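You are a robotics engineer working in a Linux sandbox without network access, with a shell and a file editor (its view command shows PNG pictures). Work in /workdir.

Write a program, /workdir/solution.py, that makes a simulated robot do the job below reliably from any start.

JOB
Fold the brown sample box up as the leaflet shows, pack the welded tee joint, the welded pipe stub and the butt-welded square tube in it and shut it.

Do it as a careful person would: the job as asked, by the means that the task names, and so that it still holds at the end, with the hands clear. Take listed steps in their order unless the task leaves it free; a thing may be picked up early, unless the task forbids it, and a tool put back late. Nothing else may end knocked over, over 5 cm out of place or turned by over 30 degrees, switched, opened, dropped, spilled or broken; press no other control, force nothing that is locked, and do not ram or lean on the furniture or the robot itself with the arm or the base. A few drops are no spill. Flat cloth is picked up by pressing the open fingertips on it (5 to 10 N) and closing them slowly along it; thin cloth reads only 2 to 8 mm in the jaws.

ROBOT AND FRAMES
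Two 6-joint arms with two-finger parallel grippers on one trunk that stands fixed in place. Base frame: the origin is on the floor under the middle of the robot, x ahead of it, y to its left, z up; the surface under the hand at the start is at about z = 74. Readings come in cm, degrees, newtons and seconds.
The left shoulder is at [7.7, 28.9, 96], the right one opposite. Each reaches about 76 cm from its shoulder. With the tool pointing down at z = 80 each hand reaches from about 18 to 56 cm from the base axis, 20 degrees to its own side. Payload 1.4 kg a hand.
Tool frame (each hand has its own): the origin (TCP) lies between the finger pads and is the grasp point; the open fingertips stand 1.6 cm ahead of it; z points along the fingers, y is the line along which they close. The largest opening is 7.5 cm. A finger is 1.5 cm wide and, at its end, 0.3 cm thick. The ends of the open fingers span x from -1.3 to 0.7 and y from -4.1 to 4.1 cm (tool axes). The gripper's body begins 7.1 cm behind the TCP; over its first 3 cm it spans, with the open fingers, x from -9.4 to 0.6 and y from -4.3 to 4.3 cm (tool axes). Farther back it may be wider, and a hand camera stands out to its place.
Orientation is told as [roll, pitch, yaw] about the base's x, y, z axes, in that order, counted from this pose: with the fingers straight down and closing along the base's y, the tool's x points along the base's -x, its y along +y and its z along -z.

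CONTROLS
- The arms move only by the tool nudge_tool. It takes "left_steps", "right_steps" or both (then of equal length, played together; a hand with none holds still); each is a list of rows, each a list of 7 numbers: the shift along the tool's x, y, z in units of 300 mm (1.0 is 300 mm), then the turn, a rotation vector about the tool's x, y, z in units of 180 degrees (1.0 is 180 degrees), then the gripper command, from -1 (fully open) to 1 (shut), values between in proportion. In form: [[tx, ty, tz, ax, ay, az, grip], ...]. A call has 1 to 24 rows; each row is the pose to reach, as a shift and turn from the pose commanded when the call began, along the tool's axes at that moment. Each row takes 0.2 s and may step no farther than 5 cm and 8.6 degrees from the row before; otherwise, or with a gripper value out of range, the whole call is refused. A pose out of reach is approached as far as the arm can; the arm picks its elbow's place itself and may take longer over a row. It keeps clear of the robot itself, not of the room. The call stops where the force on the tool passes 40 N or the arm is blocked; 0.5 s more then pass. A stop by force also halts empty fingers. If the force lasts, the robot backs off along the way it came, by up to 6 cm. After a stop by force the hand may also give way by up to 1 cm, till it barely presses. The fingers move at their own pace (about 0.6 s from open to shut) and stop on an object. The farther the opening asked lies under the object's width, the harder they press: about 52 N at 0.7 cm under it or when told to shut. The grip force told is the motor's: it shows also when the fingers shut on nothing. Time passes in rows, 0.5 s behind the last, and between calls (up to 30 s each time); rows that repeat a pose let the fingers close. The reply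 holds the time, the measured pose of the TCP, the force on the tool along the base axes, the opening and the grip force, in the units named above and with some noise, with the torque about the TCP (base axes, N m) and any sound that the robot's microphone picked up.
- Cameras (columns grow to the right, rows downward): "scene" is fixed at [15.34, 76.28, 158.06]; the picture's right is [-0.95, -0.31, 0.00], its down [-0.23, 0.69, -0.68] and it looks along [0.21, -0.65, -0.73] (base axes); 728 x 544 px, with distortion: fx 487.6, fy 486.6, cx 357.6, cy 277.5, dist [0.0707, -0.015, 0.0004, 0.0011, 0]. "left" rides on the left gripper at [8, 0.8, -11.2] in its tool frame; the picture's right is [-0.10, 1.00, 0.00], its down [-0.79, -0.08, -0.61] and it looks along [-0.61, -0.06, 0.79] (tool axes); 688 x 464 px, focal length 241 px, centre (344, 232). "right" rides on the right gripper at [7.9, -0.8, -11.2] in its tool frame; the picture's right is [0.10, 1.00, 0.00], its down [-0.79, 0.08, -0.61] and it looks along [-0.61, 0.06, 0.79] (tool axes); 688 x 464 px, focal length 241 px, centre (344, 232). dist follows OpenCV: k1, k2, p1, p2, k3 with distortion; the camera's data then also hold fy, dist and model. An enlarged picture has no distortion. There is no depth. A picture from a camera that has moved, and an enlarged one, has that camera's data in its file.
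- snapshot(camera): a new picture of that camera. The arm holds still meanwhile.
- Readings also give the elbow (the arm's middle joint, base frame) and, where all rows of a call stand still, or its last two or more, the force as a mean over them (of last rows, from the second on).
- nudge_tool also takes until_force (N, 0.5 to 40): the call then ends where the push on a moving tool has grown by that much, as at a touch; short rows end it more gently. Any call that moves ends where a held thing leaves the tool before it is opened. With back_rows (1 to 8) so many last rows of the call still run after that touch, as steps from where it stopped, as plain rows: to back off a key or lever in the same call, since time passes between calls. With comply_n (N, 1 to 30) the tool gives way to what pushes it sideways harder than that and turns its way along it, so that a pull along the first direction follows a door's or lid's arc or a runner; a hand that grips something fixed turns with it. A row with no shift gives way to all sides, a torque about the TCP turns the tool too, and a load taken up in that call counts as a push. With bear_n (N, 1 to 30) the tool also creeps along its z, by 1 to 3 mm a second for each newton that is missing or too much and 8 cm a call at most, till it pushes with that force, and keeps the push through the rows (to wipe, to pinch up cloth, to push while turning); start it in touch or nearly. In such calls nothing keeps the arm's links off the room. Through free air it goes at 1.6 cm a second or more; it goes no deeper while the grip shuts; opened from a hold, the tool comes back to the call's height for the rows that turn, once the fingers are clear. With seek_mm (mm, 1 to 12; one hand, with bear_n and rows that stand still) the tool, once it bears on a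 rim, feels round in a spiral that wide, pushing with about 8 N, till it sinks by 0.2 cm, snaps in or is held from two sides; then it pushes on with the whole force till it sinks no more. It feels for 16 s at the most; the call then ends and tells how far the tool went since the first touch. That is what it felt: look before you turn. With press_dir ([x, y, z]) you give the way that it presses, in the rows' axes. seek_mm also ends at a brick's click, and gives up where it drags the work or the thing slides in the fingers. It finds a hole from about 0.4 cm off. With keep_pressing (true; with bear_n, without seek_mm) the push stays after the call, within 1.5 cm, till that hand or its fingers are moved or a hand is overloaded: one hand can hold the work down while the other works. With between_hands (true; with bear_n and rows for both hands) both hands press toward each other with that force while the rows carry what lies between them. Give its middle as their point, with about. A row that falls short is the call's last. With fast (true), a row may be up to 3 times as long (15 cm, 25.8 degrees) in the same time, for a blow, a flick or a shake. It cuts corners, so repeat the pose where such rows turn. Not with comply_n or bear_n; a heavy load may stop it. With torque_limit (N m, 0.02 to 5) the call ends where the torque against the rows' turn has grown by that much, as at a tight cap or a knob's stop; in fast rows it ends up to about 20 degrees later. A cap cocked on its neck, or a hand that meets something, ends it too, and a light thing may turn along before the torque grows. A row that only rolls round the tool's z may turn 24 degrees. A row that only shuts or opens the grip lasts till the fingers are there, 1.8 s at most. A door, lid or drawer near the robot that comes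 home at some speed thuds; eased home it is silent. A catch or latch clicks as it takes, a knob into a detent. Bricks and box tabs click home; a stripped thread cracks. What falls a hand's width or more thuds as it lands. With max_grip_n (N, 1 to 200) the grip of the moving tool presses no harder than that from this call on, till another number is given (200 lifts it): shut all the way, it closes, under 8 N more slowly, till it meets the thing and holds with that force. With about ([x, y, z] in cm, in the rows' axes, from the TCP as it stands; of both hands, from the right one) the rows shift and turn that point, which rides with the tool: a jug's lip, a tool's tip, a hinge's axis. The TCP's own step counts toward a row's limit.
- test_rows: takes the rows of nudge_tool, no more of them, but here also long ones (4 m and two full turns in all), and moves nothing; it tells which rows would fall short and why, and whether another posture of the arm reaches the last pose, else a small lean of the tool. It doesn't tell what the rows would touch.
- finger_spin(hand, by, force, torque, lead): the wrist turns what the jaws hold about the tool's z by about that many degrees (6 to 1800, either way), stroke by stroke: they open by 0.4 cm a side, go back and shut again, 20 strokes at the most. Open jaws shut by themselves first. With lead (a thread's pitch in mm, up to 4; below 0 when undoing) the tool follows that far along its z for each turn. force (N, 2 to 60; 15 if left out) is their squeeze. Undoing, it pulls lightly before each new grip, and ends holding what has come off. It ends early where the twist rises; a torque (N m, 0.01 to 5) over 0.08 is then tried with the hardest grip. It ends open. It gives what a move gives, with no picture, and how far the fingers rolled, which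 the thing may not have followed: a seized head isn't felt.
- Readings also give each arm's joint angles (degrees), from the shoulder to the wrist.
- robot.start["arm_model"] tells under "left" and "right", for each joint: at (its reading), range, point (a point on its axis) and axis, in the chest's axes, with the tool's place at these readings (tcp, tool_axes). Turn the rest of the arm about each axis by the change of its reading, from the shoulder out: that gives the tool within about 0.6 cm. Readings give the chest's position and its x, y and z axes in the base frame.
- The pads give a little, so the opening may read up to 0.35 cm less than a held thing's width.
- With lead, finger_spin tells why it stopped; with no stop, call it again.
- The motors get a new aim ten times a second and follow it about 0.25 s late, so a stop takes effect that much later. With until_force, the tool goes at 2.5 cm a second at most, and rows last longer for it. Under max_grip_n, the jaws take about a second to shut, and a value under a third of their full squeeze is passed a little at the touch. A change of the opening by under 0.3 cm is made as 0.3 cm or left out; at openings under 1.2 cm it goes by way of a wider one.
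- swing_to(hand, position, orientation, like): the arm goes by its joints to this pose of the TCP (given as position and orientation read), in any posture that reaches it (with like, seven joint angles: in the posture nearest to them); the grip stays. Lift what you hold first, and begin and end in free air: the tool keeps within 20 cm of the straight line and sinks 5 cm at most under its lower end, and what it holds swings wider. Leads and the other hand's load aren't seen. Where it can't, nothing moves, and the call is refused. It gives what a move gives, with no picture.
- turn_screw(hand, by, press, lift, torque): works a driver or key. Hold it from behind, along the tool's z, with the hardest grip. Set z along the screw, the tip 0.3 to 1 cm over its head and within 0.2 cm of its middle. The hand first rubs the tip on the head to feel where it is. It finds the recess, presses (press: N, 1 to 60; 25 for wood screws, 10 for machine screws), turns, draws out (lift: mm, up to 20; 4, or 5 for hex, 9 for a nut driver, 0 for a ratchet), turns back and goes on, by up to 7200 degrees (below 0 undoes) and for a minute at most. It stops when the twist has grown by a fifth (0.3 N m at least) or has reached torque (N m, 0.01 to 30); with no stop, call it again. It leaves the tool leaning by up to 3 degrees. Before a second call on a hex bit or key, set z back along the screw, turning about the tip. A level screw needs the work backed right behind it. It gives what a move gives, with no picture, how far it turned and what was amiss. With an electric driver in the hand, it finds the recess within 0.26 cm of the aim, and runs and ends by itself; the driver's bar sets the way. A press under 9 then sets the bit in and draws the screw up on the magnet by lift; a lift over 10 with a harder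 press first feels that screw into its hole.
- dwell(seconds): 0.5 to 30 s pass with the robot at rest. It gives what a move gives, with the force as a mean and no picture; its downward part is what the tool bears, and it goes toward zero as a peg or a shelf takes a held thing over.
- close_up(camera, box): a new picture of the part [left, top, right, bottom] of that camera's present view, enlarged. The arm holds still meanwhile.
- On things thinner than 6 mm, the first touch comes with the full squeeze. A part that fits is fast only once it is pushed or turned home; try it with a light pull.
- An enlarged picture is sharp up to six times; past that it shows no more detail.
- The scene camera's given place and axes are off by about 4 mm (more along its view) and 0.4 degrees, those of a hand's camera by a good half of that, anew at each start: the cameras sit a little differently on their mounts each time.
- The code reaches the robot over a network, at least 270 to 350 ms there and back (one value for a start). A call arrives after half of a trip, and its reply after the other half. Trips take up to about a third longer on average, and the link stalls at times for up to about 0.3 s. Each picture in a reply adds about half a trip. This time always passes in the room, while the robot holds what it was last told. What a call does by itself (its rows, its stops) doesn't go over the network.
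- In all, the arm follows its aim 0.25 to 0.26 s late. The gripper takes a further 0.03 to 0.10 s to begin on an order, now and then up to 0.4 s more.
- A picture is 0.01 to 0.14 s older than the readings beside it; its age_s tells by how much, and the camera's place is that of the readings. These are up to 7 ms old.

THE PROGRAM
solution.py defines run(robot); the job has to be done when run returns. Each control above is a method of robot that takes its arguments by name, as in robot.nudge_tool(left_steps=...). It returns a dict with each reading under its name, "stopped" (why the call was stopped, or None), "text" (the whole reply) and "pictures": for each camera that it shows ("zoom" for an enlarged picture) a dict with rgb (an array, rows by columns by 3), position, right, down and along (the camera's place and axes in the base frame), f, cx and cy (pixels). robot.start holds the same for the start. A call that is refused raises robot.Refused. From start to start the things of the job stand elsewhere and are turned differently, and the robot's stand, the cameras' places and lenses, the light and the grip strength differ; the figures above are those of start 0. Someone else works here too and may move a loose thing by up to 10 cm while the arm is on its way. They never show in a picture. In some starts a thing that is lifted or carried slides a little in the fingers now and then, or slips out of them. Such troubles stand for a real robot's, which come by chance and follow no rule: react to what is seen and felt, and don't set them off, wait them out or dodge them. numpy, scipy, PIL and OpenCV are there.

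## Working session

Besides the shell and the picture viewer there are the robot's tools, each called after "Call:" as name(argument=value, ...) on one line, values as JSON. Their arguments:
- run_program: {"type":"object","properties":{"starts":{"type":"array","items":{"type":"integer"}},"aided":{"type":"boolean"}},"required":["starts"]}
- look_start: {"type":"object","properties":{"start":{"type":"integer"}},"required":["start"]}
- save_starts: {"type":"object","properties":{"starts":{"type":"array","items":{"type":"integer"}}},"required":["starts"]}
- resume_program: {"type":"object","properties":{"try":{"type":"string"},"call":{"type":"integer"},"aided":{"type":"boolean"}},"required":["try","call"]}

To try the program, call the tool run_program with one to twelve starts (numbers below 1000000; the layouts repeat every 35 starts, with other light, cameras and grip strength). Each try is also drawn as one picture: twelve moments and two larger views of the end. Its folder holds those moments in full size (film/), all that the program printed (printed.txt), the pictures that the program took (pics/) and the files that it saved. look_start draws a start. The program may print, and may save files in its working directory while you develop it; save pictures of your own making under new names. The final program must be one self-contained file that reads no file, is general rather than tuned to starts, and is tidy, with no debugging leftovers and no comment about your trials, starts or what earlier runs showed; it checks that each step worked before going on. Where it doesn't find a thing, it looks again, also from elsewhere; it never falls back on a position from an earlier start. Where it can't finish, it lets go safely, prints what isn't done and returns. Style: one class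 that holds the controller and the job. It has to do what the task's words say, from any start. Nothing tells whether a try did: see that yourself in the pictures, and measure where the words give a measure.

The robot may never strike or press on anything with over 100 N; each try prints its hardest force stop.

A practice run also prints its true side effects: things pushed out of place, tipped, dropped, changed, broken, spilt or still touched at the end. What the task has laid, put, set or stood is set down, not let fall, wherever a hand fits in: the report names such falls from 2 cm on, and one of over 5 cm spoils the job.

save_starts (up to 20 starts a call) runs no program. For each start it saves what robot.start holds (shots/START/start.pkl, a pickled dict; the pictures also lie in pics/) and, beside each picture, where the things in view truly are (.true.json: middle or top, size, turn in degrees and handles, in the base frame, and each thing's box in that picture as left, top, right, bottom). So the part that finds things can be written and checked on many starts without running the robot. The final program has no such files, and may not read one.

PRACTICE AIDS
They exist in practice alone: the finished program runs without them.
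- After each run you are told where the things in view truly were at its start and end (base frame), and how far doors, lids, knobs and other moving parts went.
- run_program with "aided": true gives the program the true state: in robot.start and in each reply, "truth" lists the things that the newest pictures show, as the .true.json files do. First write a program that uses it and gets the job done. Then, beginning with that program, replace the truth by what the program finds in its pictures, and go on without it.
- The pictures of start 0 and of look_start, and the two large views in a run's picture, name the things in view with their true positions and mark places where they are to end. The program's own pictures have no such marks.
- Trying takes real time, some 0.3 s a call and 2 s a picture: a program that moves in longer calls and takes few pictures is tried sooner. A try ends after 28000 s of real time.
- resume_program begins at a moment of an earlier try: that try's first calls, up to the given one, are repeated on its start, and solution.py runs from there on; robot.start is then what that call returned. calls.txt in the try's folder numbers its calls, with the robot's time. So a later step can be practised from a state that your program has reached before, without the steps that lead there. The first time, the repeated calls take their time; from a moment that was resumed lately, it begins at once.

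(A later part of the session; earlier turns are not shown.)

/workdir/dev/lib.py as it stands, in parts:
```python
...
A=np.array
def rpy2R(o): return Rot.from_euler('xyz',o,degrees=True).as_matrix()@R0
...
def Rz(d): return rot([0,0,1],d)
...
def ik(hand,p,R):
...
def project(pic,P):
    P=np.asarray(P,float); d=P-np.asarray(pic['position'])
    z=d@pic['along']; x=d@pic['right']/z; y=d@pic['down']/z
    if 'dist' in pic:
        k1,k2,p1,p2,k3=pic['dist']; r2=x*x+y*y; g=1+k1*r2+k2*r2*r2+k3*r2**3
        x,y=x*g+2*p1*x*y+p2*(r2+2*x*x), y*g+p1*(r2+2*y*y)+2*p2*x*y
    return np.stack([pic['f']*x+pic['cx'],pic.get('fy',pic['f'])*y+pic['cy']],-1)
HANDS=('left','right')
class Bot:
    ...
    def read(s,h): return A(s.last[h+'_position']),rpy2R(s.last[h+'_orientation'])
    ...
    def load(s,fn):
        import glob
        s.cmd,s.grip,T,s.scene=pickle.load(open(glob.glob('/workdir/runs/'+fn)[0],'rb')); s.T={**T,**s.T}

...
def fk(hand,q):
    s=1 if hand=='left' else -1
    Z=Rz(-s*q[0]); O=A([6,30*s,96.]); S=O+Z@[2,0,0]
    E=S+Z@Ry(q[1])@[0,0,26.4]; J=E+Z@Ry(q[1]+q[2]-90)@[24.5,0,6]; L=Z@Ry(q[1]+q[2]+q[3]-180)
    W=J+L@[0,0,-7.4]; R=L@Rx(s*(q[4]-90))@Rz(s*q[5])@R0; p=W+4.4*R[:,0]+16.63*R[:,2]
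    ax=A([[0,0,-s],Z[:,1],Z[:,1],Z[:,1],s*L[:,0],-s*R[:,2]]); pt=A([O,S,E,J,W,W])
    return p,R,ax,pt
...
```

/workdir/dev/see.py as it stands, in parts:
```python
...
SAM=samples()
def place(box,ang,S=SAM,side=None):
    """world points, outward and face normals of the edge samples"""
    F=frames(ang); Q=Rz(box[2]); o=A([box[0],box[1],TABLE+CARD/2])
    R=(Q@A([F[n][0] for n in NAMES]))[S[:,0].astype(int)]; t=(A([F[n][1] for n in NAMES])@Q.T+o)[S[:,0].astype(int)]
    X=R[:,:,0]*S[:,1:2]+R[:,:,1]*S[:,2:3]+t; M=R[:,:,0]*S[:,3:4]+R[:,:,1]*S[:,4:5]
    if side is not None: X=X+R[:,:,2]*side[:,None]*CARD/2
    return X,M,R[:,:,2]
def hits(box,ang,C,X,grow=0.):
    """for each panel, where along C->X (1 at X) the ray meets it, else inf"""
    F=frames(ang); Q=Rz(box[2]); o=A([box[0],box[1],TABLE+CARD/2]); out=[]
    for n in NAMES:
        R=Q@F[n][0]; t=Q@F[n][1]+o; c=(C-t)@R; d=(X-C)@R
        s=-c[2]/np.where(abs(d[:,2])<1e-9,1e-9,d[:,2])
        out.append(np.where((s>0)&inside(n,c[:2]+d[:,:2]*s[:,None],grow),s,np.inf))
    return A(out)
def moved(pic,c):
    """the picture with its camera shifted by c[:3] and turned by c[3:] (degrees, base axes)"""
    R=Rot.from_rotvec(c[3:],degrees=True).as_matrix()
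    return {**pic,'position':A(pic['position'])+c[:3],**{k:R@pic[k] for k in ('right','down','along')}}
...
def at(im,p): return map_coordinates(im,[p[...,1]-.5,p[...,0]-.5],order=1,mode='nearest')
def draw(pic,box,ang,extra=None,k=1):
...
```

View /workdir/pics/m.png

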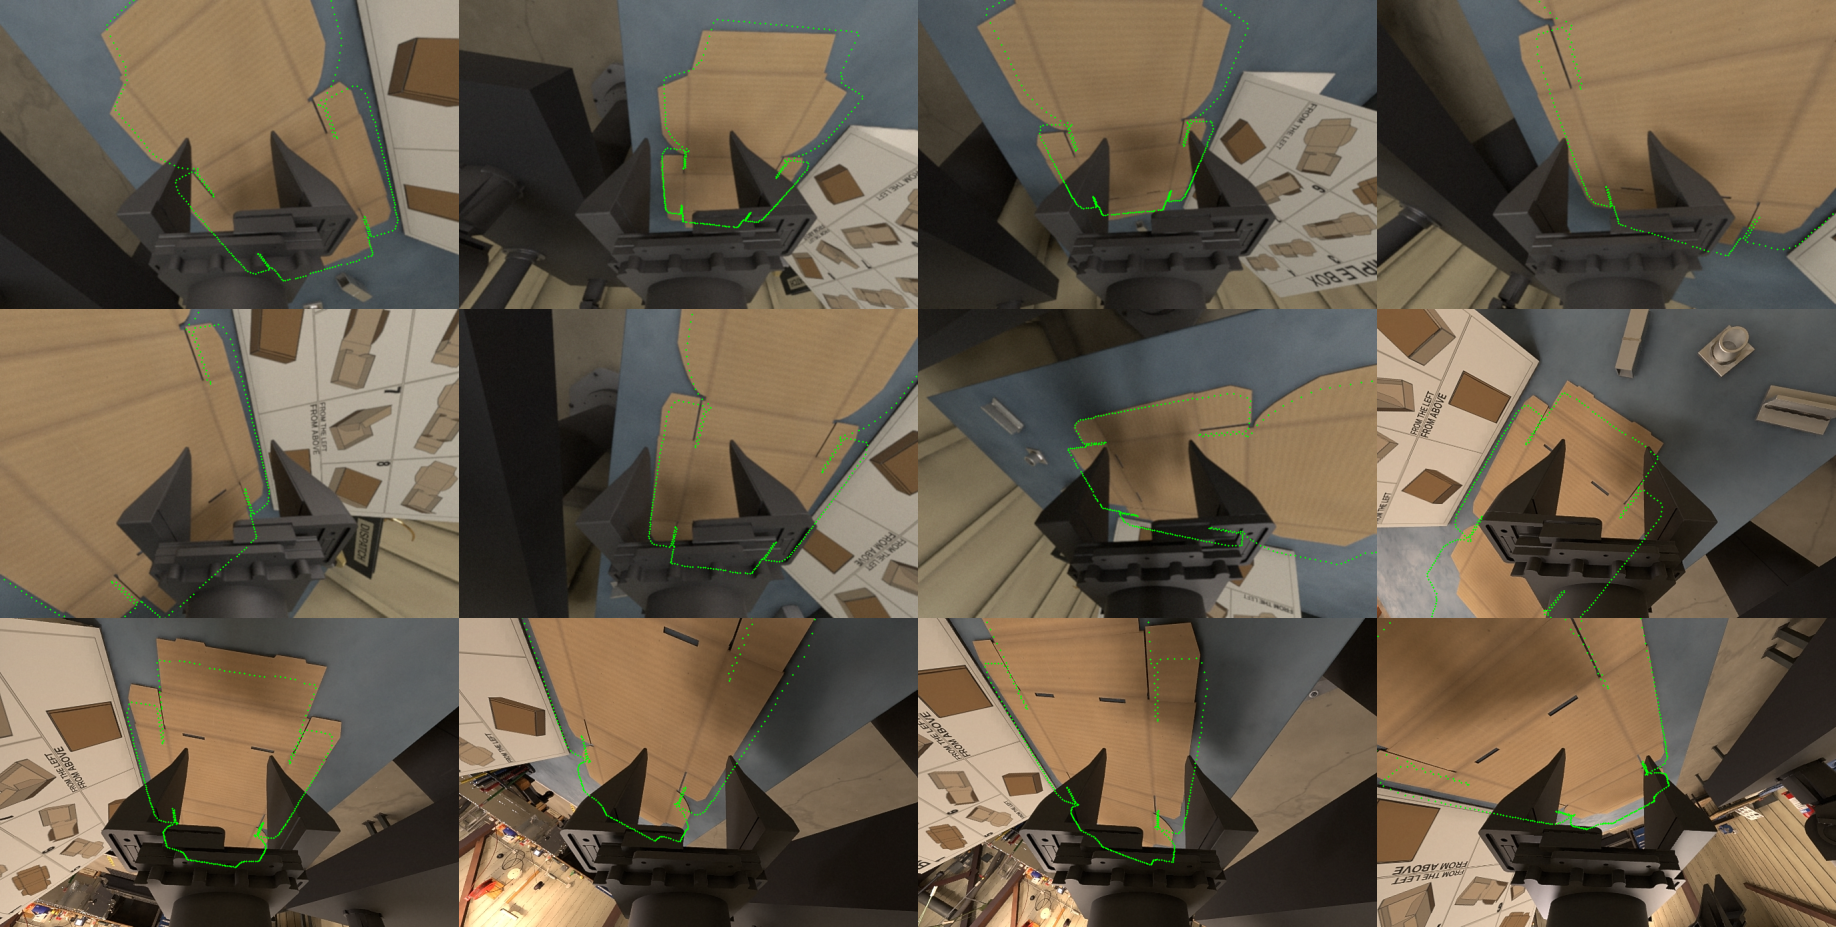

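```bash
cd /workdir; cat > /tmp/o.py <<'E'
import sys; sys.path.insert(0,'/workdir/dev')
from see import *
P=pickle.load(open('/workdir/dev/poses.pkl','rb'))
rows=[]
for n in range(35):
    s=pickle.load(open(f'/workdir/shots/{n}/start.pkl','rb')); c,a=P[n]; Q=Rz(np.degrees(a)); o=A([*c,74.3])
    for cam in ('scene','left','right'):
        pic=s['pictures'][cam]; im=cv2.GaussianBlur(pic['rgb'].astype(np.float32),(0,0),1)+4
        ch=np.log(im[...,0]/im[...,2]); hu=np.log(im[...,1]**2/im[...,0]/im[...,2]); L=im.mean(2)
        g=A([[u,v,0] for u in np.arange(-8,8,.5) for v in np.arange(-17,32,.5)])@Q.T+o
        ok=(g-pic['position'])@pic['along']>3; p=project(pic,g[ok]).astype(int); p=p[(p>=0).all(1)&(p[:,0]<im.shape[1])&(p[:,1]<im.shape[0])]
        if len(p)<100: continue
        v=ch[p[:,1],p[:,0]]; c0=np.percentile(v,80); m=abs(v-c0)<.2; v=v[m]; pp=p[m]
        g=A([[x,y,74] for x in np.arange(33,56,.5) for y in np.arange(-30,70,.5)]); ok=(g-pic['position'])@pic['along']>3; p=project(pic,g[ok]).astype(int); p=p[(p>=0).all(1)&(p[:,0]<im.shape[1])&(p[:,1]<im.shape[0])]
        t=ch[p[:,1],p[:,0]]; t0=np.percentile(t,15); tt=t[t<t0+.3]
        dark=(L<np.percentile(L,25))
        fing=ch[400:440,300:380] if cam!='scene' else ch[dark]
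        rows.append((cam,np.median(v),v.std(),np.median(hu[pp[:,1],pp[:,0]]),np.median(L[pp[:,1],pp[:,0]]),t0,np.median(fing),fing.std(),np.median(L[400:440,300:380]),np.median(v)-t0,np.median(v)-np.median(fing),np.median(fing)-t0))
for cam in ('scene','left','right'):
    R=A([r[1:] for r in rows if r[0]==cam]); print(cam,len(R)); print(np.percentile(R,[0,10,50,90,100],axis=0))
E
python3 /tmp/o.py
```

```text
scene 35
[[  0.37   0.01   0.06  83.7   -0.31  -0.05   0.08  36.84   0.64   0.24   0.23]
 [  0.45   0.01   0.09 106.77  -0.21   0.07   0.1   82.79   0.65   0.36   0.24]
 [  0.56   0.02   0.12 123.88  -0.11   0.17   0.12 122.86   0.67   0.4    0.26]
 [  0.62   0.04   0.15 141.99  -0.04   0.23   0.16 138.45   0.69   0.43   0.33]
 [  0.68   0.07   0.18 148.41   0.02   0.35   0.22 150.78   0.7    0.43   0.42]]
left 35
[[  0.34   0.01   0.05 105.64  -0.32  -0.07   0.07  20.81   0.59   0.14   0.24]
 [  0.48   0.02   0.08 109.93  -0.15   0.13   0.08  22.68   0.61   0.22   0.27]
 [  0.55   0.03   0.12 123.89  -0.08   0.25   0.11  27.61   0.64   0.32   0.3 ]
 [  0.6    0.04   0.15 138.4   -0.03   0.33   0.12  32.7    0.66   0.37   0.42]
 [  0.64   0.04   0.18 163.75   0.01   0.44   0.13  35.95   0.66   0.42   0.52]]
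right 34
[[  0.45   0.02   0.08  95.88  -0.19   0.04   0.06  19.54   0.58   0.1    0.22]
 [  0.49   0.02   0.09 108.63  -0.14   0.13   0.08  22.07   0.6    0.22   0.25]
 [  0.54   0.03   0.12 118.03  -0.08   0.24   0.11  25.79   0.63   0.33   0.3 ]
 [  0.62   0.04   0.16 135.01  -0.     0.35   0.12  31.79   0.64   0.37   0.39]
 [  0.66   0.07   0.2  157.45   0.01   0.56   0.13  40.2    0.66   0.42   0.55]]
```

```bash
cd /workdir; cat >> dev/see.py <<'E'
from scipy.ndimage import gaussian_filter1d
def rays(pic,px):
    px=A(px,float); xy=np.stack([(px[...,0]-pic['cx'])/pic['f'],(px[...,1]-pic['cy'])/pic.get('fy',pic['f'])],-1)
    if 'dist' in pic: xy=cv2.undistortPoints(xy.reshape(-1,1,2),np.eye(3),A(pic['dist'],float)).reshape(xy.shape)
    return xy[...,:1]*A(pic['right'])+xy[...,1:]*A(pic['down'])+A(pic['along'])
def ground(pic,px,z=TABLE):
    d=rays(pic,px); C=A(pic['position']); return C+d*((z-C[2])/np.minimum(d[...,2:],-1e-3))
def prep(pic):
    """adds 'lum' (log red) and 'tone' (0 on card, -1 on the bench top)"""
    im=cv2.GaussianBlur(pic['rgb'].astype(np.float32),(0,0),.7)+4
    ch=cv2.GaussianBlur(np.log(im[...,0]/im[...,2]),(0,0),.8)
    px=np.stack(np.meshgrid(np.arange(2,im.shape[1],4),np.arange(2,im.shape[0],4)),-1); G=ground(pic,px)
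    ok=(G[...,0]>15)&(G[...,0]<75)&(abs(G[...,1]-15)<55)&(im[2::4,2::4].mean(2)>55)
    H=gaussian_filter1d(np.histogram(ch[2::4,2::4][ok],200,(-.7,1.3))[0].astype(float),3)+1
    wide=gaussian_filter1d(H,4)
    c0=-.7+(64+np.argmax((H[64:]*wide[:-64])[30:100])+30+.5)/100
    return {**pic,'lum':np.log(im[...,0]),'tone':(ch-c0)/.64,'c0':c0}
def measure(pic,box,ang,reach,S=SAM,inner=True):
    """match the model's visible edges: returns samples, sides, image points, normals, weights"""
    C=A(pic['position']); X,M,N=place(box,ang,S); face=((C-X)*N).sum(1); sd=np.sign(face); X=X+N*sd[:,None]*CARD/2
    depth=(X-C)@pic['along']; ok=depth>4
    S,X,M,N,sd,depth=S[ok],X[ok],M[ok],N[ok],sd[ok],depth[ok]
    p=project(pic,X); t=project(pic,X+np.cross(N,M)*.1)-p; m=np.c_[t[:,1],-t[:,0]]/np.linalg.norm(t,axis=1)[:,None]
    out=((project(pic,X+M*.1)-p)*m).sum(1)*10; m*=np.sign(out)[:,None]
    h,w=pic['lum'].shape
    ok=(p>4).all(1)&(p[:,0]<w-4)&(p[:,1]<h-4)&(abs(out)>1.2)
    near=hits(box,ang,C,X-M*.1); near[S[:,0].astype(int),np.arange(len(S))]=np.inf
    ok&=~(near<1-.25/depth).any(0)
    S,X,sd,p,m,depth=S[ok],X[ok],sd[ok],p[ok],m[ok],depth[ok]
    if not len(S): return S,sd,p,m,np.zeros(0),np.zeros(0,bool)
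    gap=np.maximum(3,.3*pic['f']/depth)
    behind=np.isfinite(hits(box,ang,C,C+rays(pic,p+m*(gap[:,None]+2)))).any(0)
    s=np.arange(-reach,reach+.01,.5); line=lambda im,off:at(im,p[:,None]+m[:,None]*(s[None]+np.reshape(off,(-1,1)))[...,None])
    drop=line(pic['lum'],-.75)-line(pic['lum'],.75)
    tin,tout=line(pic['tone'],-3.),line(pic['tone'],gap+1); rel=line(pic['lum'],gap+1)-line(pic['lum'],-3.)
    card=tin>-.3
    free=card&((tout<-.75)|((tout<-.3)&(rel>-.55)&(reach<8)))
    step=line(pic['tone'],-1.)-line(pic['tone'],1.)
    score=np.where(behind[:,None],np.where(card&(tout>-.3)&inner,np.maximum(drop,-.6*drop),0),np.where(free,np.maximum(drop,0)+.3*step,0))
    best=np.argmax(np.minimum(score,.3+.2*score)*(1-.5*(s/reach)**2),1); k=np.arange(len(S))
    for _ in range(2): best=np.clip(best[:,None]+[-1,0,1],0,len(s)-1); best=best[k,np.argmax(score[k[:,None],best],1)]
    a,b,c=(score[k,np.clip(best+d,0,len(s)-1)] for d in (-1,0,1))
    off=s[best]+.5*np.clip(.5*(c-a)/np.maximum(2*b-a-c,1e-6),-.5,.5)
    wgt=np.where(b>.05,np.clip(b/.2,0,1)*np.where(behind,.5,1),0)
    return S,sd,p+m*off[:,None],m,wgt,behind
def fitcam(pic,box,ang,c=None,reaches=(40,40,25,15,8,4,3,2),sig=(.7,.7,.7,3,3,3)):
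    c=np.zeros(6) if c is None else A(c,float); sig=A(sig,float)
    for reach in reaches:
        S,sd,q,m,w,_=measure(moved(pic,c),box,ang,reach,inner=reach<8); X=place(box,ang,S,sd)[0]
        res=lambda c:((project(moved(pic,c),X)-q)*m).sum(1)
        for it in range(3):
            r=res(c); J=np.stack([(res(c+d*.01)-r)/.01 for d in np.eye(6)],1)
            sc=max(.6,reach/(2+2*it)); W=w/(1+(r/sc)**2)**2/(2*sc)**2
            H=J.T@(J*W[:,None])+np.diag(sig**-2); c=c-np.linalg.solve(H,J.T@(W*r)+c/sig**2)
    r=res(c); good=(w>0)&(abs(r)<1.5)
    return c,np.linalg.inv(H),good.sum(),(w>0).sum(),r[good].std(),(S,r,good,q,m,X)
E
cat > /tmp/o.py <<'E'
import sys,time; sys.path.insert(0,'/workdir/dev')
from see import *
D=pickle.load(open('/workdir/runs/029_start27/D.pkl','rb')); c,a=pickle.load(open('/workdir/dev/poses.pkl','rb'))[27]
box=[*c,np.degrees(a)]; ims=[]; out=[]
for d in D:
    t=time.time(); pic=prep(d[1]); c,Cv,ng,n,sd,dbg=fitcam(pic,box,{})
    if d[0]!='scene':
        h=d[0]; p=A(d[2][h+'_position']); R=rpy2R(d[2][h+'_orientation']); E=Rot.from_rotvec(c[3:],degrees=True).as_matrix()
        tp=p+R@[0,0,1.6]; e=A(pic['position'])+c[:3]+E@(tp-pic['position'])-tp
        print(h[0],A(d[2][h+'_joint angles'])[[0,1,3,4,5,6]].round(0),'tip',e,'rot',c[3:].round(1),'tool',(R.T@c[3:]).round(1),ng,n,'%.2f'%sd,np.sqrt(np.diag(Cv))[:3].max().round(2),'%.2f'%pic['c0'])
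    else: print(c,ng,n,sd,time.time()-t)
    out.append((d[0],{k:v for k,v in pic.items() if k not in('rgb','lum','tone')},d[2],c,Cv,ng,dbg,d[3] if len(d)>3 else None))
    ims.append(cv2.resize(draw(moved(pic,c),box,{}),(344,232),interpolation=cv2.INTER_AREA))
pickle.dump(out,open('/tmp/fit.pkl','wb')); ims=ims[3:]+[ims[0],ims[2]]
cv2.imwrite('/workdir/pics/m.png',np.vstack([np.hstack(ims[i:i+5]) for i in range(0,30,5)])[...,::-1])
E
python3 /tmp/o.py
```

```text
[ 0.17 -0.31 -0.16  0.1  -0.05  0.37] 107 115 0.5260859263491182 0.15993857383728027
[ 0.27 -0.05 -0.36 -0.2   0.06  0.4 ] 164 173 0.4642072848163303 0.12157869338989258
[ 0.34 -0.35 -0.28  0.01  0.1   0.43] 226 231 0.35952823643361187 0.13848257064819336Traceback (most recent call last):
  File "/tmp/o.py", line 8, in <module>
    h=d[0]; p=A(d[2][h+'_position']); R=rpy2R(d[2][h+'_orientation']); E=Rot.from_rotvec(c[3:],degrees=True).as_matrix()
                ~~~~^^^^^^^^^^^^^^^
KeyError: 'left_position'
```

```bash
cd /workdir; cat >> dev/see.py <<'E'
def axes(pic): return np.stack([pic['right'],pic['down'],pic['along']],1)
def mount(start,h):
    pic=start['pictures'][h]; R=rpy2R(start[h+'_orientation']); return R.T@(A(pic['position'])-start[h+'_position']),R.T@axes(pic)
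def toolof(pic,mt):
    R=Rot.from_matrix(axes(pic)@mt[1].T).as_matrix(); return A(pic['position'])-R@mt[0],R
E
cat > /tmp/o.py <<'E'
import sys,time; sys.path.insert(0,'/workdir/dev')
from see import *
D=pickle.load(open('/workdir/runs/029_start27/D.pkl','rb')); c,a=pickle.load(open('/workdir/dev/poses.pkl','rb'))[27]
st=pickle.load(open('/workdir/shots/27/start.pkl','rb')); print(D[3][2].keys(),D[3][2]['text'])
box=[*c,np.degrees(a)]; ims=[]; out=[]
for d in D:
    t=time.time(); pic=prep(d[1]); c,Cv,ng,n,sd,dbg=fitcam(pic,box,{})
    if d[0]!='scene':
        h=d[0]; p,R=toolof(pic,mount(st,h)); p2,R2=toolof(moved(pic,c),mount(st,h)); e=p2-p+(R2-R)@[0,0,1.6]
        print(h[0],ik(h,p,R)[0].round(0),'tip',e,'rot',c[3:].round(1),'tool',(R.T@c[3:]).round(1),ng,n,'%.2f'%sd,np.sqrt(np.diag(Cv))[:3].max().round(2))
        out.append((h,p,R,p2,R2,c,Cv,ng,dbg,d[3],{k:v for k,v in pic.items() if k not in('rgb','lum','tone')}))
    ims.append(cv2.resize(draw(moved(pic,c),box,{}),(344,232),interpolation=cv2.INTER_AREA))
pickle.dump(out,open('/tmp/fit.pkl','wb')); ims=ims[3:]+[ims[0],ims[2]]
cv2.imwrite('/workdir/pics/m.png',np.vstack([np.hstack(ims[i:i+5]) for i in range(0,30,5)])[...,::-1])
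E
python3 /tmp/o.py
```

```text
dict_keys(['stopped', 'text', 'taken']) taken
l [ 10.  18. 121.  39. 104. -98.] tip [ 0.12 -0.21  0.69] rot [ 0.8 -3.8 -2.1] tool [-3.8  2.   1.2] 203 206 0.47 0.13
l [  7.  35.  81.  61.  83. -93.] tip [ 0.15 -0.3   0.37] rot [ 1.3 -4.3 -2.2] tool [-3.6  1.9  2.9] 203 207 0.45 0.15
l [-18.   6. 122.  58.  84. -91.] tip [0.06 0.72 0.12] rot [ 2.6 -3.7 -2.4] tool [-4.   1.7  2.7] 231 239 0.50 0.11
l [ 23.  24. 120.  14.  98. -88.] tip [ 0.35 -0.48  0.94] rot [ 0.3 -2.6 -1.1] tool [-2.5  0.7  1.2] 95 123 0.57 0.21
l [ -6.  16. 110.  46.  83. -79.] tip [0.08 0.26 0.53] rot [ 2.3 -4.  -2. ] tool [-4.2  0.9  2.8] 205 208 0.45 0.16
l [ -0.  16. 134.  12. 111. -74.] tip [-0.17  0.18  1.09] rot [ 1.6 -2.9 -1.2] tool [-3.5  0.1  0.5] 128 142 0.47 0.12
l [ 22.  45.  85.  71.  82. -67.] tip [ 0.18 -0.5  -0.61] rot [-0.7 -5.1 -2.7] tool [-5.1  0.1  2.7] 140 140 0.42 0.13
l [  4.  -5. 149.   9.  90. -65.] tip [-0.12 -0.07  1.13] rot [ 1.9 -4.3 -1.4] tool [-4.3 -0.5  2.3] 191 194 0.47 0.12
l [ 33.  34. 110.  14. 123. -64.] tip [-0.38 -0.59  1.09] rot [ 0.1 -2.9 -1.4] tool [-3.2 -0.4  0.3] 140 143 0.46 0.15
l [  5.  11. 133.  23.  89. -54.] tip [0.11 0.02 0.7 ] rot [ 1.6 -4.2 -1.8] tool [-4.1 -1.1  2.3] 165 173 0.57 0.09
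l [ 26.  16. 122.  50.  98. -38.] tip [ 0.32 -0.64  0.29] rot [-0.8 -3.6 -2.2] tool [-3.3 -2.3  1.5] 145 151 0.53 0.19
l [ 35.   2. 134.  33. 123. -31.] tip [-0.25 -0.83  0.85] rot [-0.3 -3.2 -1.4] tool [-2.8 -2.1 -0.1] 189 197 0.54 0.22
l [ 11.  10. 127.  42.  68.   8.] tip [-0.13 -0.14 -0.26] rot [ 0.9 -5.2 -2.1] tool [-1.3 -4.   3.8] 185 188 0.40 0.11
l [ 31.  19. 107.  43.  83.  49.] tip [-0.18 -0.74  0.21] rot [-0.3 -4.8 -1.6] tool [ 1.8 -4.1  2.5] 215 220 0.45 0.1
r [ 57.  44.  83.  52. 128. -67.] tip [-1.24  1.2   0.08] rot [ 4.2 -1.5 -0.4] tool [ 2.6 -2.2  3. ] 177 179 0.27 0.18
r [ 50.  51.  71.  59. 111. -63.] tip [-1.02  1.41  0.06] rot [ 4.  -2.3 -0.1] tool [ 3.4 -2.6  1.7] 179 188 0.33 0.11
r [ 44.  54.  54.  67.  92. -55.] tip [-0.78  1.37  0.22] rot [ 3.5 -2.9  0. ] tool [ 3.4 -3.   0.2] 183 198 0.46 0.12
r [ 65.  46.  76.  45. 106. -52.] tip [-1.28  1.43  0.37] rot [ 4.3 -1.1  0.2] tool [ 2.8 -3.3  1.2] 174 184 0.38 0.12
r [ 65.  45.  82.  36. 102. -46.] tip [-1.29  1.5   0.44] rot [ 4.2 -1.4  0.1] tool [ 2.7 -3.4  1. ] 185 193 0.35 0.11
r [ 72.  49.  64.  57. 124. -30.] tip [-1.52  1.11  0.15] rot [ 4.4 -0.1 -0.1] tool [ 0.6 -3.5  2.6] 205 214 0.48 0.22
r [ 63.  42.  88.  38. 105. -29.] tip [-1.28  0.96  0.57] rot [ 4.4 -0.9  0.3] tool [ 0.9 -4.2  1.1] 168 185 0.49 0.28
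r [ 64.  35.  90.  48. 112. -23.] tip [-1.42  1.69  0.11] rot [ 4.1 -1.3 -0.2] tool [ 0.9 -3.8  1.9] 188 195 0.35 0.11
r [ 42.  57.  56.  61.  64. -20.] tip [-0.68  1.03  0.21] rot [ 3.5 -3.3  0.1] tool [ 1.1 -4.1 -2.1] 197 209 0.43 0.14
r [ 52.  49.  66.  55.  76. -17.] tip [-0.66  0.9   0.5 ] rot [ 3.9 -2.  -0. ] tool [ 0.5 -4.3 -0.9] 173 181 0.46 0.28
r [43. 33. 87. 51. 76.  0.] tip [-0.78  1.46  0.42] rot [ 3.5 -3.3  0.1] tool [-0.4 -4.6 -1.2] 282 289 0.37 0.1
r [50. 46. 69. 61. 94.  2.] tip [-0.91  1.56  0.09] rot [ 4.  -2.5 -0.2] tool [-0.7 -4.6  0.6] 277 283 0.39 0.08
r [54. 64. 38. 77. 88. 20.] tip [-1.03  1.46 -0.16] rot [ 4.1 -2.3 -0.2] tool [-2.1 -4.2  0.1] 268 273 0.45 0.07
r [52. 46. 68. 61. 76. 54.] tip [-1.04  1.58  0.29] rot [ 4.1 -2.6  0.1] tool [-4.1 -2.3 -1.2] 227 233 0.34 0.1
```

```bash
cd /workdir; cat > /tmp/o2.py <<'E'
import sys; sys.path.insert(0,'/workdir/dev')
from see import *
from scipy.optimize import least_squares
O=pickle.load(open('/tmp/fit.pkl','rb'))
def grav(h,q):
    p,R,ax,pt=fk(h,q); g=A([0,0,-9.8])
    ms=[(1.0,(pt[1]+pt[2])/2,1),(1.0,(pt[2]+pt[3])/2,2),(.4,(pt[3]+pt[4])/2,3),(.9,p+R@[-3,0,-11],5)]
    return A([sum(ax[j]@np.cross((x-pt[j])/100,m*g) for m,x,l in ms if l>=j) for j in range(6)])
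def corr(h,p,R,cam,x,use):
    q,_=ik(h,p,R); _,_,ax,pt=fk(h,q); dq=x[:6]+x[6:12]*grav(h,q)*use[0]+x[24:30]*use[3]*(q-[30,30,90,50,90,-30])/100
    w=(ax*dq[:,None]).sum(0); t=(np.cross(ax,cam-pt)*np.radians(dq)[:,None]).sum(0)
    t=t+use[1]*(R@x[12:15]); w=w+use[1]*(R@x[15:18])
    t=t+use[2]*(x[18:21]+np.cross(np.radians(x[21:24]),cam-[6,0,96])); w=w+use[2]*x[21:24]
    return np.r_[t,w]
for h in HANDS:
  D=[o for o in O if o[0]==h]
  for use in ((0,1,0,0),(1,1,0,0),(1,1,1,0),(1,1,1,1)):
    sig=np.r_[[3]*6,[.3,.3,.3,1,1,1],[.25]*3,[.25]*3,[.3]*3,[.3]*3,[2]*6]
    def res(x):
        r=[]
        for _,p,R,p2,R2,c,Cv,*_,pic in D:
            L=np.linalg.cholesky(np.linalg.inv(Cv+np.diag([.05]*3+[.1]*3)**2)); r.append(L.T@(corr(h,p,R,A(pic['position']),x,use)-c))
        return np.r_[np.concatenate(r),x/sig]
    s=least_squares(res,np.zeros(30)); x=s.x; E=[]
    for _,p,R,p2,R2,c,Cv,*_,pic in D:
        d=corr(h,p,R,A(pic['position']),x,use)-c; E.append(np.r_[d[:3]+np.cross(np.radians(d[3:]),p+R@[0,0,1.6]-pic['position']),d[3:]])
    print(h,use,'chi %.0f'%(2*s.cost),'rms',np.sqrt((A(E)**2).mean(0)),'off',x[:6],'sag',x[6:12]*use[0],'mount',x[12:18],'base',x[18:24]*use[2],x[24:]*use[3])
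E
python3 /tmp/o2.py
```

```text
left (0, 1, 0, 0) chi 701 rms [0.3  0.24 0.29 0.3  0.7  0.22] off [ 1.51 -1.71  3.37 -5.55  1.99 -0.65] sag [-0. -0. -0. -0. -0.  0.] mount [ 0.32 -0.37 -0.66  0.03 -0.24  0.09] base [0. 0. 0. 0. 0. 0.] [0. 0. 0. 0. 0. 0.]
left (1, 1, 0, 0) chi 525 rms [0.25 0.25 0.2  0.29 0.66 0.21] off [ 1.43 -3.73  3.35 -5.09  1.84 -0.74] sag [-0.    0.23  0.01  0.6   0.19 -0.14] mount [ 0.27 -0.31 -0.41  0.08 -0.07  0.07] base [0. 0. 0. 0. 0. 0.] [0. 0. 0. 0. 0. 0.]
left (1, 1, 1, 0) chi 89 rms [0.13 0.08 0.11 0.16 0.47 0.16] off [ 0.95 -0.68  0.17 -4.32  1.75 -1.9 ] sag [-0.    0.07  0.11  0.81  0.97 -0.23] mount [0.09 0.01 0.15 0.08 0.03 0.01] base [-1.25 -0.35  0.48 -0.07 -0.19  0.64] [0. 0. 0. 0. 0. 0.]
left (1, 1, 1, 1) chi 85 rms [0.14 0.07 0.11 0.17 0.46 0.15] off [ 0.93 -0.96  0.16 -4.21  1.74 -1.89] sag [0.   0.11 0.09 0.54 0.75 0.07] mount [0.09 0.01 0.16 0.08 0.   0.01] base [-1.29 -0.35  0.43 -0.06 -0.22  0.67] [-0.1  -0.84 -0.32 -0.6  -0.21  0.09]
right (0, 1, 0, 0) chi 605 rms [0.19 0.33 0.18 0.39 0.53 0.3 ] off [ 1.65 -1.56  3.51 -5.93 -0.15  1.73] sag [-0. -0. -0. -0. -0.  0.] mount [ 0.46  0.19 -0.56 -0.42 -0.5  -0.04] base [0. 0. 0. 0. 0. 0.] [0. 0. 0. 0. 0. 0.]
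right (1, 1, 0, 0) chi 522 rms [0.16 0.3  0.14 0.52 0.47 0.27] off [ 1.69 -3.22  4.84 -5.91 -0.01  1.73] sag [ 0.    0.14 -0.28 -1.27  1.22  0.55] mount [ 0.45  0.18 -0.45 -0.56 -0.27 -0.03] base [0. 0. 0. 0. 0. 0.] [0. 0. 0. 0. 0. 0.]
right (1, 1, 1, 0) chi 101 rms [0.09 0.26 0.13 0.12 0.26 0.12] off [ 0.68 -1.47  0.38 -4.46 -1.    0.01] sag [ 0.    0.12 -0.04  0.38  1.09  0.61] mount [ 0.11  0.03 -0.05 -0.1   0.12 -0.01] base [-1.56  0.03 -0.18 -0.2  -0.51 -0.81] [0. 0. 0. 0. 0. 0.]
right (1, 1, 1, 1) chi 89 rms [0.08 0.23 0.12 0.12 0.24 0.12] off [ 0.88 -0.15  0.72 -4.65 -1.04  0.04] sag [-0.   -0.01 -0.13  0.1   0.15  0.16] mount [ 0.13  0.02 -0.16 -0.1   0.   -0.01] base [-1.55  0.01 -0.14 -0.31 -0.48 -0.8 ] [-0.79 -0.2  -1.34 -1.26 -0.83 -0.01]
```

```bash
cd /workdir; python3 - <<'E'
s=open('/tmp/o2.py').read()
s=s.replace("x[24:30]*use[3]*(q-[30,30,90,50,90,-30])/100","x[24:30]*use[3]*np.tanh(grav(h,q)/.1)")
s=s.replace("[.3]*3,[.3]*3,[2]*6]","[2]*3,[.3]*3,[1]*6]").replace("((0,1,0,0),(1,1,0,0),(1,1,1,0),(1,1,1,1))","((0,1,1,0),(1,1,1,0),(0,1,1,1),(1,1,1,1))")
s+="""
    if use==(0,1,1,0):
        for o,e in zip(D,E): q=ik(h,o[1],o[2])[0]; print('   ',A(e),grav(h,q)[1:],(ik(h,*o[9])[0]-q).round(1))
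"""
open('/tmp/o2.py','w').write(s)
E
python3 /tmp/o2.py
```

```text
left (0, 1, 1, 0) chi 115 rms [0.15 0.1  0.12 0.2  0.58 0.17] off [ 0.28 -0.02  0.56 -4.52  1.77 -1.94] sag [ 0. -0.  0.  0.  0.  0.] mount [ 0.09  0.01 -0.06  0.02 -0.18  0.01] base [-1.62 -0.37  0.37 -0.01 -0.03  0.02] [0. 0. 0. 0. 0. 0.]
    [ 0.01 -0.1  -0.03  0.17  0.12 -0.  ] [ 5.96  3.66  0.05 -0.24 -0.  ] [ 0.   0.   0.4 -0.1 -0.1 -0.1]
    [ 0.18  0.11  0.1  -0.14 -0.13  0.15] [ 8.56  4.45  0.09 -0.06  0.01] [-0.1  0.2 -0.3  0.5 -0.3  0.1]
    [-0.06 -0.02  0.05 -0.02  0.14  0.1 ] [ 4.69  3.96 -0.11 -0.07 -0.01] [-0.1 -0.   0.2  0.2  0.1 -0.3]
    [-0.44 -0.13  0.24  0.27 -1.71 -0.35] [ 6.8   3.82  0.46 -0.18  0.04] [ 0.1  0.2 -0.   0.2  0.1  0.2]
    [ 0.07  0.04  0.   -0.09 -0.03  0.06] [ 6.26  4.25  0.15 -0.06  0.01] [ 0.2 -0.4 -0.2  0.5 -0.2  0.1]
    [-0.06 -0.18  0.02  0.53 -0.42 -0.28] [ 5.42  3.44  0.34 -0.28  0.05] [ 0.1  0.2  0.5 -0.3  0.3  0.3]
    [-0.02 -0.02  0.11 -0.13  0.8   0.01] [ 8.62  3.46 -0.52 -0.04 -0.05] [-0.1  0.5 -0.7  0.5 -0.2  0.2]
    [0.01 0.11 0.03 0.09 0.09 0.12] [ 3.26  3.95  0.55 -0.1   0.05] [-0.2 -0.6  0.4  0.5  0.1 -0.1]
    [-0.14 -0.21  0.09  0.08 -0.73  0.17] [ 7.84  3.79  0.38 -0.34  0.07] [ 0.1  0.2  0.4 -0.4  0.1 -0.1]
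    [-0.02  0.02 -0.06  0.03 -0.12 -0.03] [ 5.02  3.59  0.22 -0.09  0.02] [-0.3 -0.3  0.6 -0.2 -0.4 -0.1]
    [-0.22  0.03 -0.31  0.31 -0.4  -0.2 ] [ 5.42  3.38 -0.28 -0.15  0.  ] [ 0.1  0.1 -0.3  0.6 -0.2  0.2]
    [-0.04 -0.02 -0.13  0.11 -0.4  -0.21] [ 4.16  3.86  0.11 -0.32  0.07] [ 0.4 -0.2  0.4 -0.1  0.2  0.3]
    [-0.01  0.04 -0.   -0.05  0.05  0.11] [ 4.89  3.58 -0.11  0.2  -0.05] [-0.4  0.2  0.1 -0.2 -0.1  0. ]
    [ 0.04 -0.02  0.02 -0.05 -0.09 -0.14] [ 6.64  4.29  0.17  0.15 -0.03] [-0.2  0.2  0.1  0.1  0.3  0.1]
left (1, 1, 1, 0) chi 62 rms [0.13 0.07 0.11 0.16 0.47 0.16] off [ 0.28 -0.21 -0.08 -4.46  1.75 -1.94] sag [ 0.    0.05  0.14  0.84  1.14 -0.3 ] mount [0.07 0.02 0.23 0.09 0.06 0.01] base [-1.69 -0.34  0.65 -0.1  -0.27  0.02] [0. 0. 0. 0. 0. 0.]
left (0, 1, 1, 1) chi 75 rms [0.14 0.08 0.13 0.16 0.52 0.16] off [ 0.35  0.23  0.4  -4.72  1.81 -1.86] sag [-0.  0.  0.  0. -0.  0.] mount [0.07 0.02 0.16 0.1  0.03 0.01] base [-1.72 -0.3   0.68 -0.09 -0.2   0.02] [ 0.    0.03  0.04  0.27  0.23 -0.07]
left (1, 1, 1, 1) chi 58 rms [0.13 0.07 0.11 0.16 0.47 0.16] off [ 0.3  -0.25 -0.09 -4.51  1.8  -1.92] sag [ 0.    0.06  0.14  0.75  0.39 -0.  ] mount [0.07 0.02 0.21 0.12 0.16 0.01] base [-1.69 -0.33  0.67 -0.14 -0.24  0.02] [ 0.   -0.03 -0.01  0.04  0.26 -0.14]
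right (0, 1, 1, 0) chi 90 rms [0.1  0.28 0.13 0.11 0.31 0.14] off [-0.27  0.25 -0.18 -4.96 -1.19 -0.11] sag [ 0.  0.  0.  0.  0. -0.] mount [ 0.09  0.01 -0.07 -0.01 -0.02 -0.  ] base [-2.24 -0.09  0.17 -0.6  -0.32 -0.03] [0. 0. 0. 0. 0. 0.]
    [-0.1  -0.04 -0.09 -0.15 -0.39  0.18] [ 9.07  4.03 -0.05 -0.39  0.03] [ 0.1  0.2 -0.3  0.4  0.  -0.2]
    [ 0.04 -0.15 -0.04 -0.14 -0.15 -0.09] [ 9.79  4.16 -0.07 -0.28  0.02] [ 0.   0.5 -0.6  0.1 -0.3  0.2]
    [ 0.1  -0.04  0.02  0.16 -0.09 -0.08] [10.36  4.48  0.04 -0.12  0.01] [ 0.2  0.3 -0.5  0.1 -0.   0.4]
    [-0.08  0.18 -0.07 -0.04 -0.26 -0.13] [ 9.67  4.46  0.22 -0.22  0.04] [ 0.  -0.1 -0.5  0.3 -0.   0.3]
    [-0.06  0.13 -0.02  0.05 -0.02  0.06] [ 9.49  4.39  0.29 -0.18  0.04] [ 0.2  0.  -0.5 -0.  -0.1  0.5]
    [-0.19  0.42 -0.24 -0.   -0.65  0.13] [ 9.96  4.47  0.08 -0.32  0.07] [ 0.1  0.8 -1.4  1.  -0.   0.4]
    [-0.03  0.66 -0.31 -0.11 -0.66 -0.18] [ 9.    4.19  0.18 -0.18  0.04] [-0.1 -0.1 -0.3 -0.  -0.3 -0.1]
    [-0.   -0.06 -0.09  0.15 -0.1   0.2 ] [ 8.34  4.18  0.04 -0.23  0.05] [ 0.1  0.1 -0.5  0.1  0.1  0. ]
    [ 0.01  0.16 -0.01  0.12  0.08 -0.18] [10.5   4.39  0.    0.18 -0.05] [ 0.1  0.6 -1.4  0.6 -0.2  0.3]
    [-0.26  0.61 -0.23  0.12 -0.41  0.02] [ 9.94  4.48  0.11  0.09 -0.02] [ 0.3 -0.1 -0.5  0.5  0.4  0.5]
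    [ 0.05 -0.1  -0.07  0.07  0.13 -0.12] [ 8.3   4.34  0.07  0.12 -0.03] [-0.1 -0.2 -0.  -0.   0.   0.3]
    [-0.02 -0.01 -0.01 -0.07 -0.02  0.09] [ 9.53  4.37 -0.01 -0.03  0.01] [ 0.1  0.6 -0.7  0.3  0.1 -0. ]
    [-0.03  0.15  0.1  -0.01  0.11  0.1 ] [10.86  4.36 -0.08  0.06 -0.  ] [ 0.1  0.5  0.2 -0.3 -0.4  0.4]
    [ 0.01 -0.02  0.03 -0.1   0.14 -0.2 ] [ 9.62  4.43  0.04  0.21 -0.03] [-0.1 -0.6  0.3 -0.1 -0.1  0.1]
right (1, 1, 1, 0) chi 63 rms [0.09 0.28 0.12 0.11 0.27 0.12] off [-0.33 -1.12 -0.15 -4.51 -1.03 -0.22] sag [-0.    0.1   0.02  0.59  1.06  0.61] mount [ 0.09  0.02  0.   -0.05  0.15 -0.01] base [-2.22  0.06 -0.05 -0.25 -0.44 -0.03] [0. 0. 0. 0. 0. 0.]
right (0, 1, 1, 1) chi 70 rms [0.09 0.28 0.12 0.11 0.27 0.12] off [-0.37  0.78 -0.29 -5.08 -1.12 -0.25] sag [-0. -0.  0. -0. -0. -0.] mount [ 0.12 -0.    0.02 -0.03  0.06 -0.  ] base [-2.36 -0.06  0.55 -0.24 -0.52 -0.03] [-0.    0.09 -0.03  0.09  0.21  0.22]
right (1, 1, 1, 1) chi 61 rms [0.09 0.27 0.12 0.11 0.27 0.12] off [-0.37 -0.9  -0.12 -4.52 -1.06 -0.26] sag [0.   0.1  0.01 0.49 0.57 0.03] mount [ 0.1   0.02 -0.   -0.03  0.13 -0.01] base [-2.24  0.07 -0.   -0.23 -0.46 -0.03] [ 0.   -0.1  -0.01  0.03  0.11  0.15]
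```

```bash
cd /workdir
cat > /tmp/o.py <<'E'
import sys; sys.path.insert(0,'/workdir/dev')
from see import *
ims=[]
for n in range(0,16):
    s=pickle.load(open(f'/workdir/shots/{n}/start.pkl','rb')); row=[]
    for h in HANDS:
        pic=s['pictures'][h]; p=A(s[h+'_position']); R=rpy2R(s[h+'_orientation'])
        if n<3: print(h,*mount(s,h)[0],s[h+'_gripper_width'],pic['f'])
        for sg in (-1,1):
            P=A([[x,sg*y,1.6] for x in (.3,-.9) for y in (3.75,4.05)])@R.T+p; q=project(pic,P); c=q[0].round().astype(int)
            im=cv2.resize(pic['rgb'][c[1]-14:c[1]+22,c[0]-18:c[0]+18],None,fx=5,fy=5,interpolation=cv2.INTER_CUBIC)
            for x in q: cv2.circle(im,tuple(((x-c+[18,14])*5).astype(int).tolist()),2,(255,0,0),-1)
            row.append(im)
    ims.append(np.hstack(row))
cv2.imwrite('/workdir/pics/m.png',np.vstack([np.hstack(ims[i:i+2]) for i in range(0,10,2)])[...,::-1])
E
python3 /tmp/o.py
```

```text
left 8.052139416806984 0.7029843718526216 -11.16848529502701 7.5 241.3
right 7.979188772079441 -0.8353356237662863 -11.06692644482597 7.5 241.3
left 7.9111118897222195 0.8288376013072238 -11.163867470502998 7.5 241.3
right 7.93929361338899 -0.7451620197977475 -11.096542276071935 7.5 241.3
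left 7.941030619829427 0.8399999999999981 -11.177787468677854 7.5 241.3
right 7.970128127398165 -0.7269009140106283 -11.043231985884699 7.5 241.3
```

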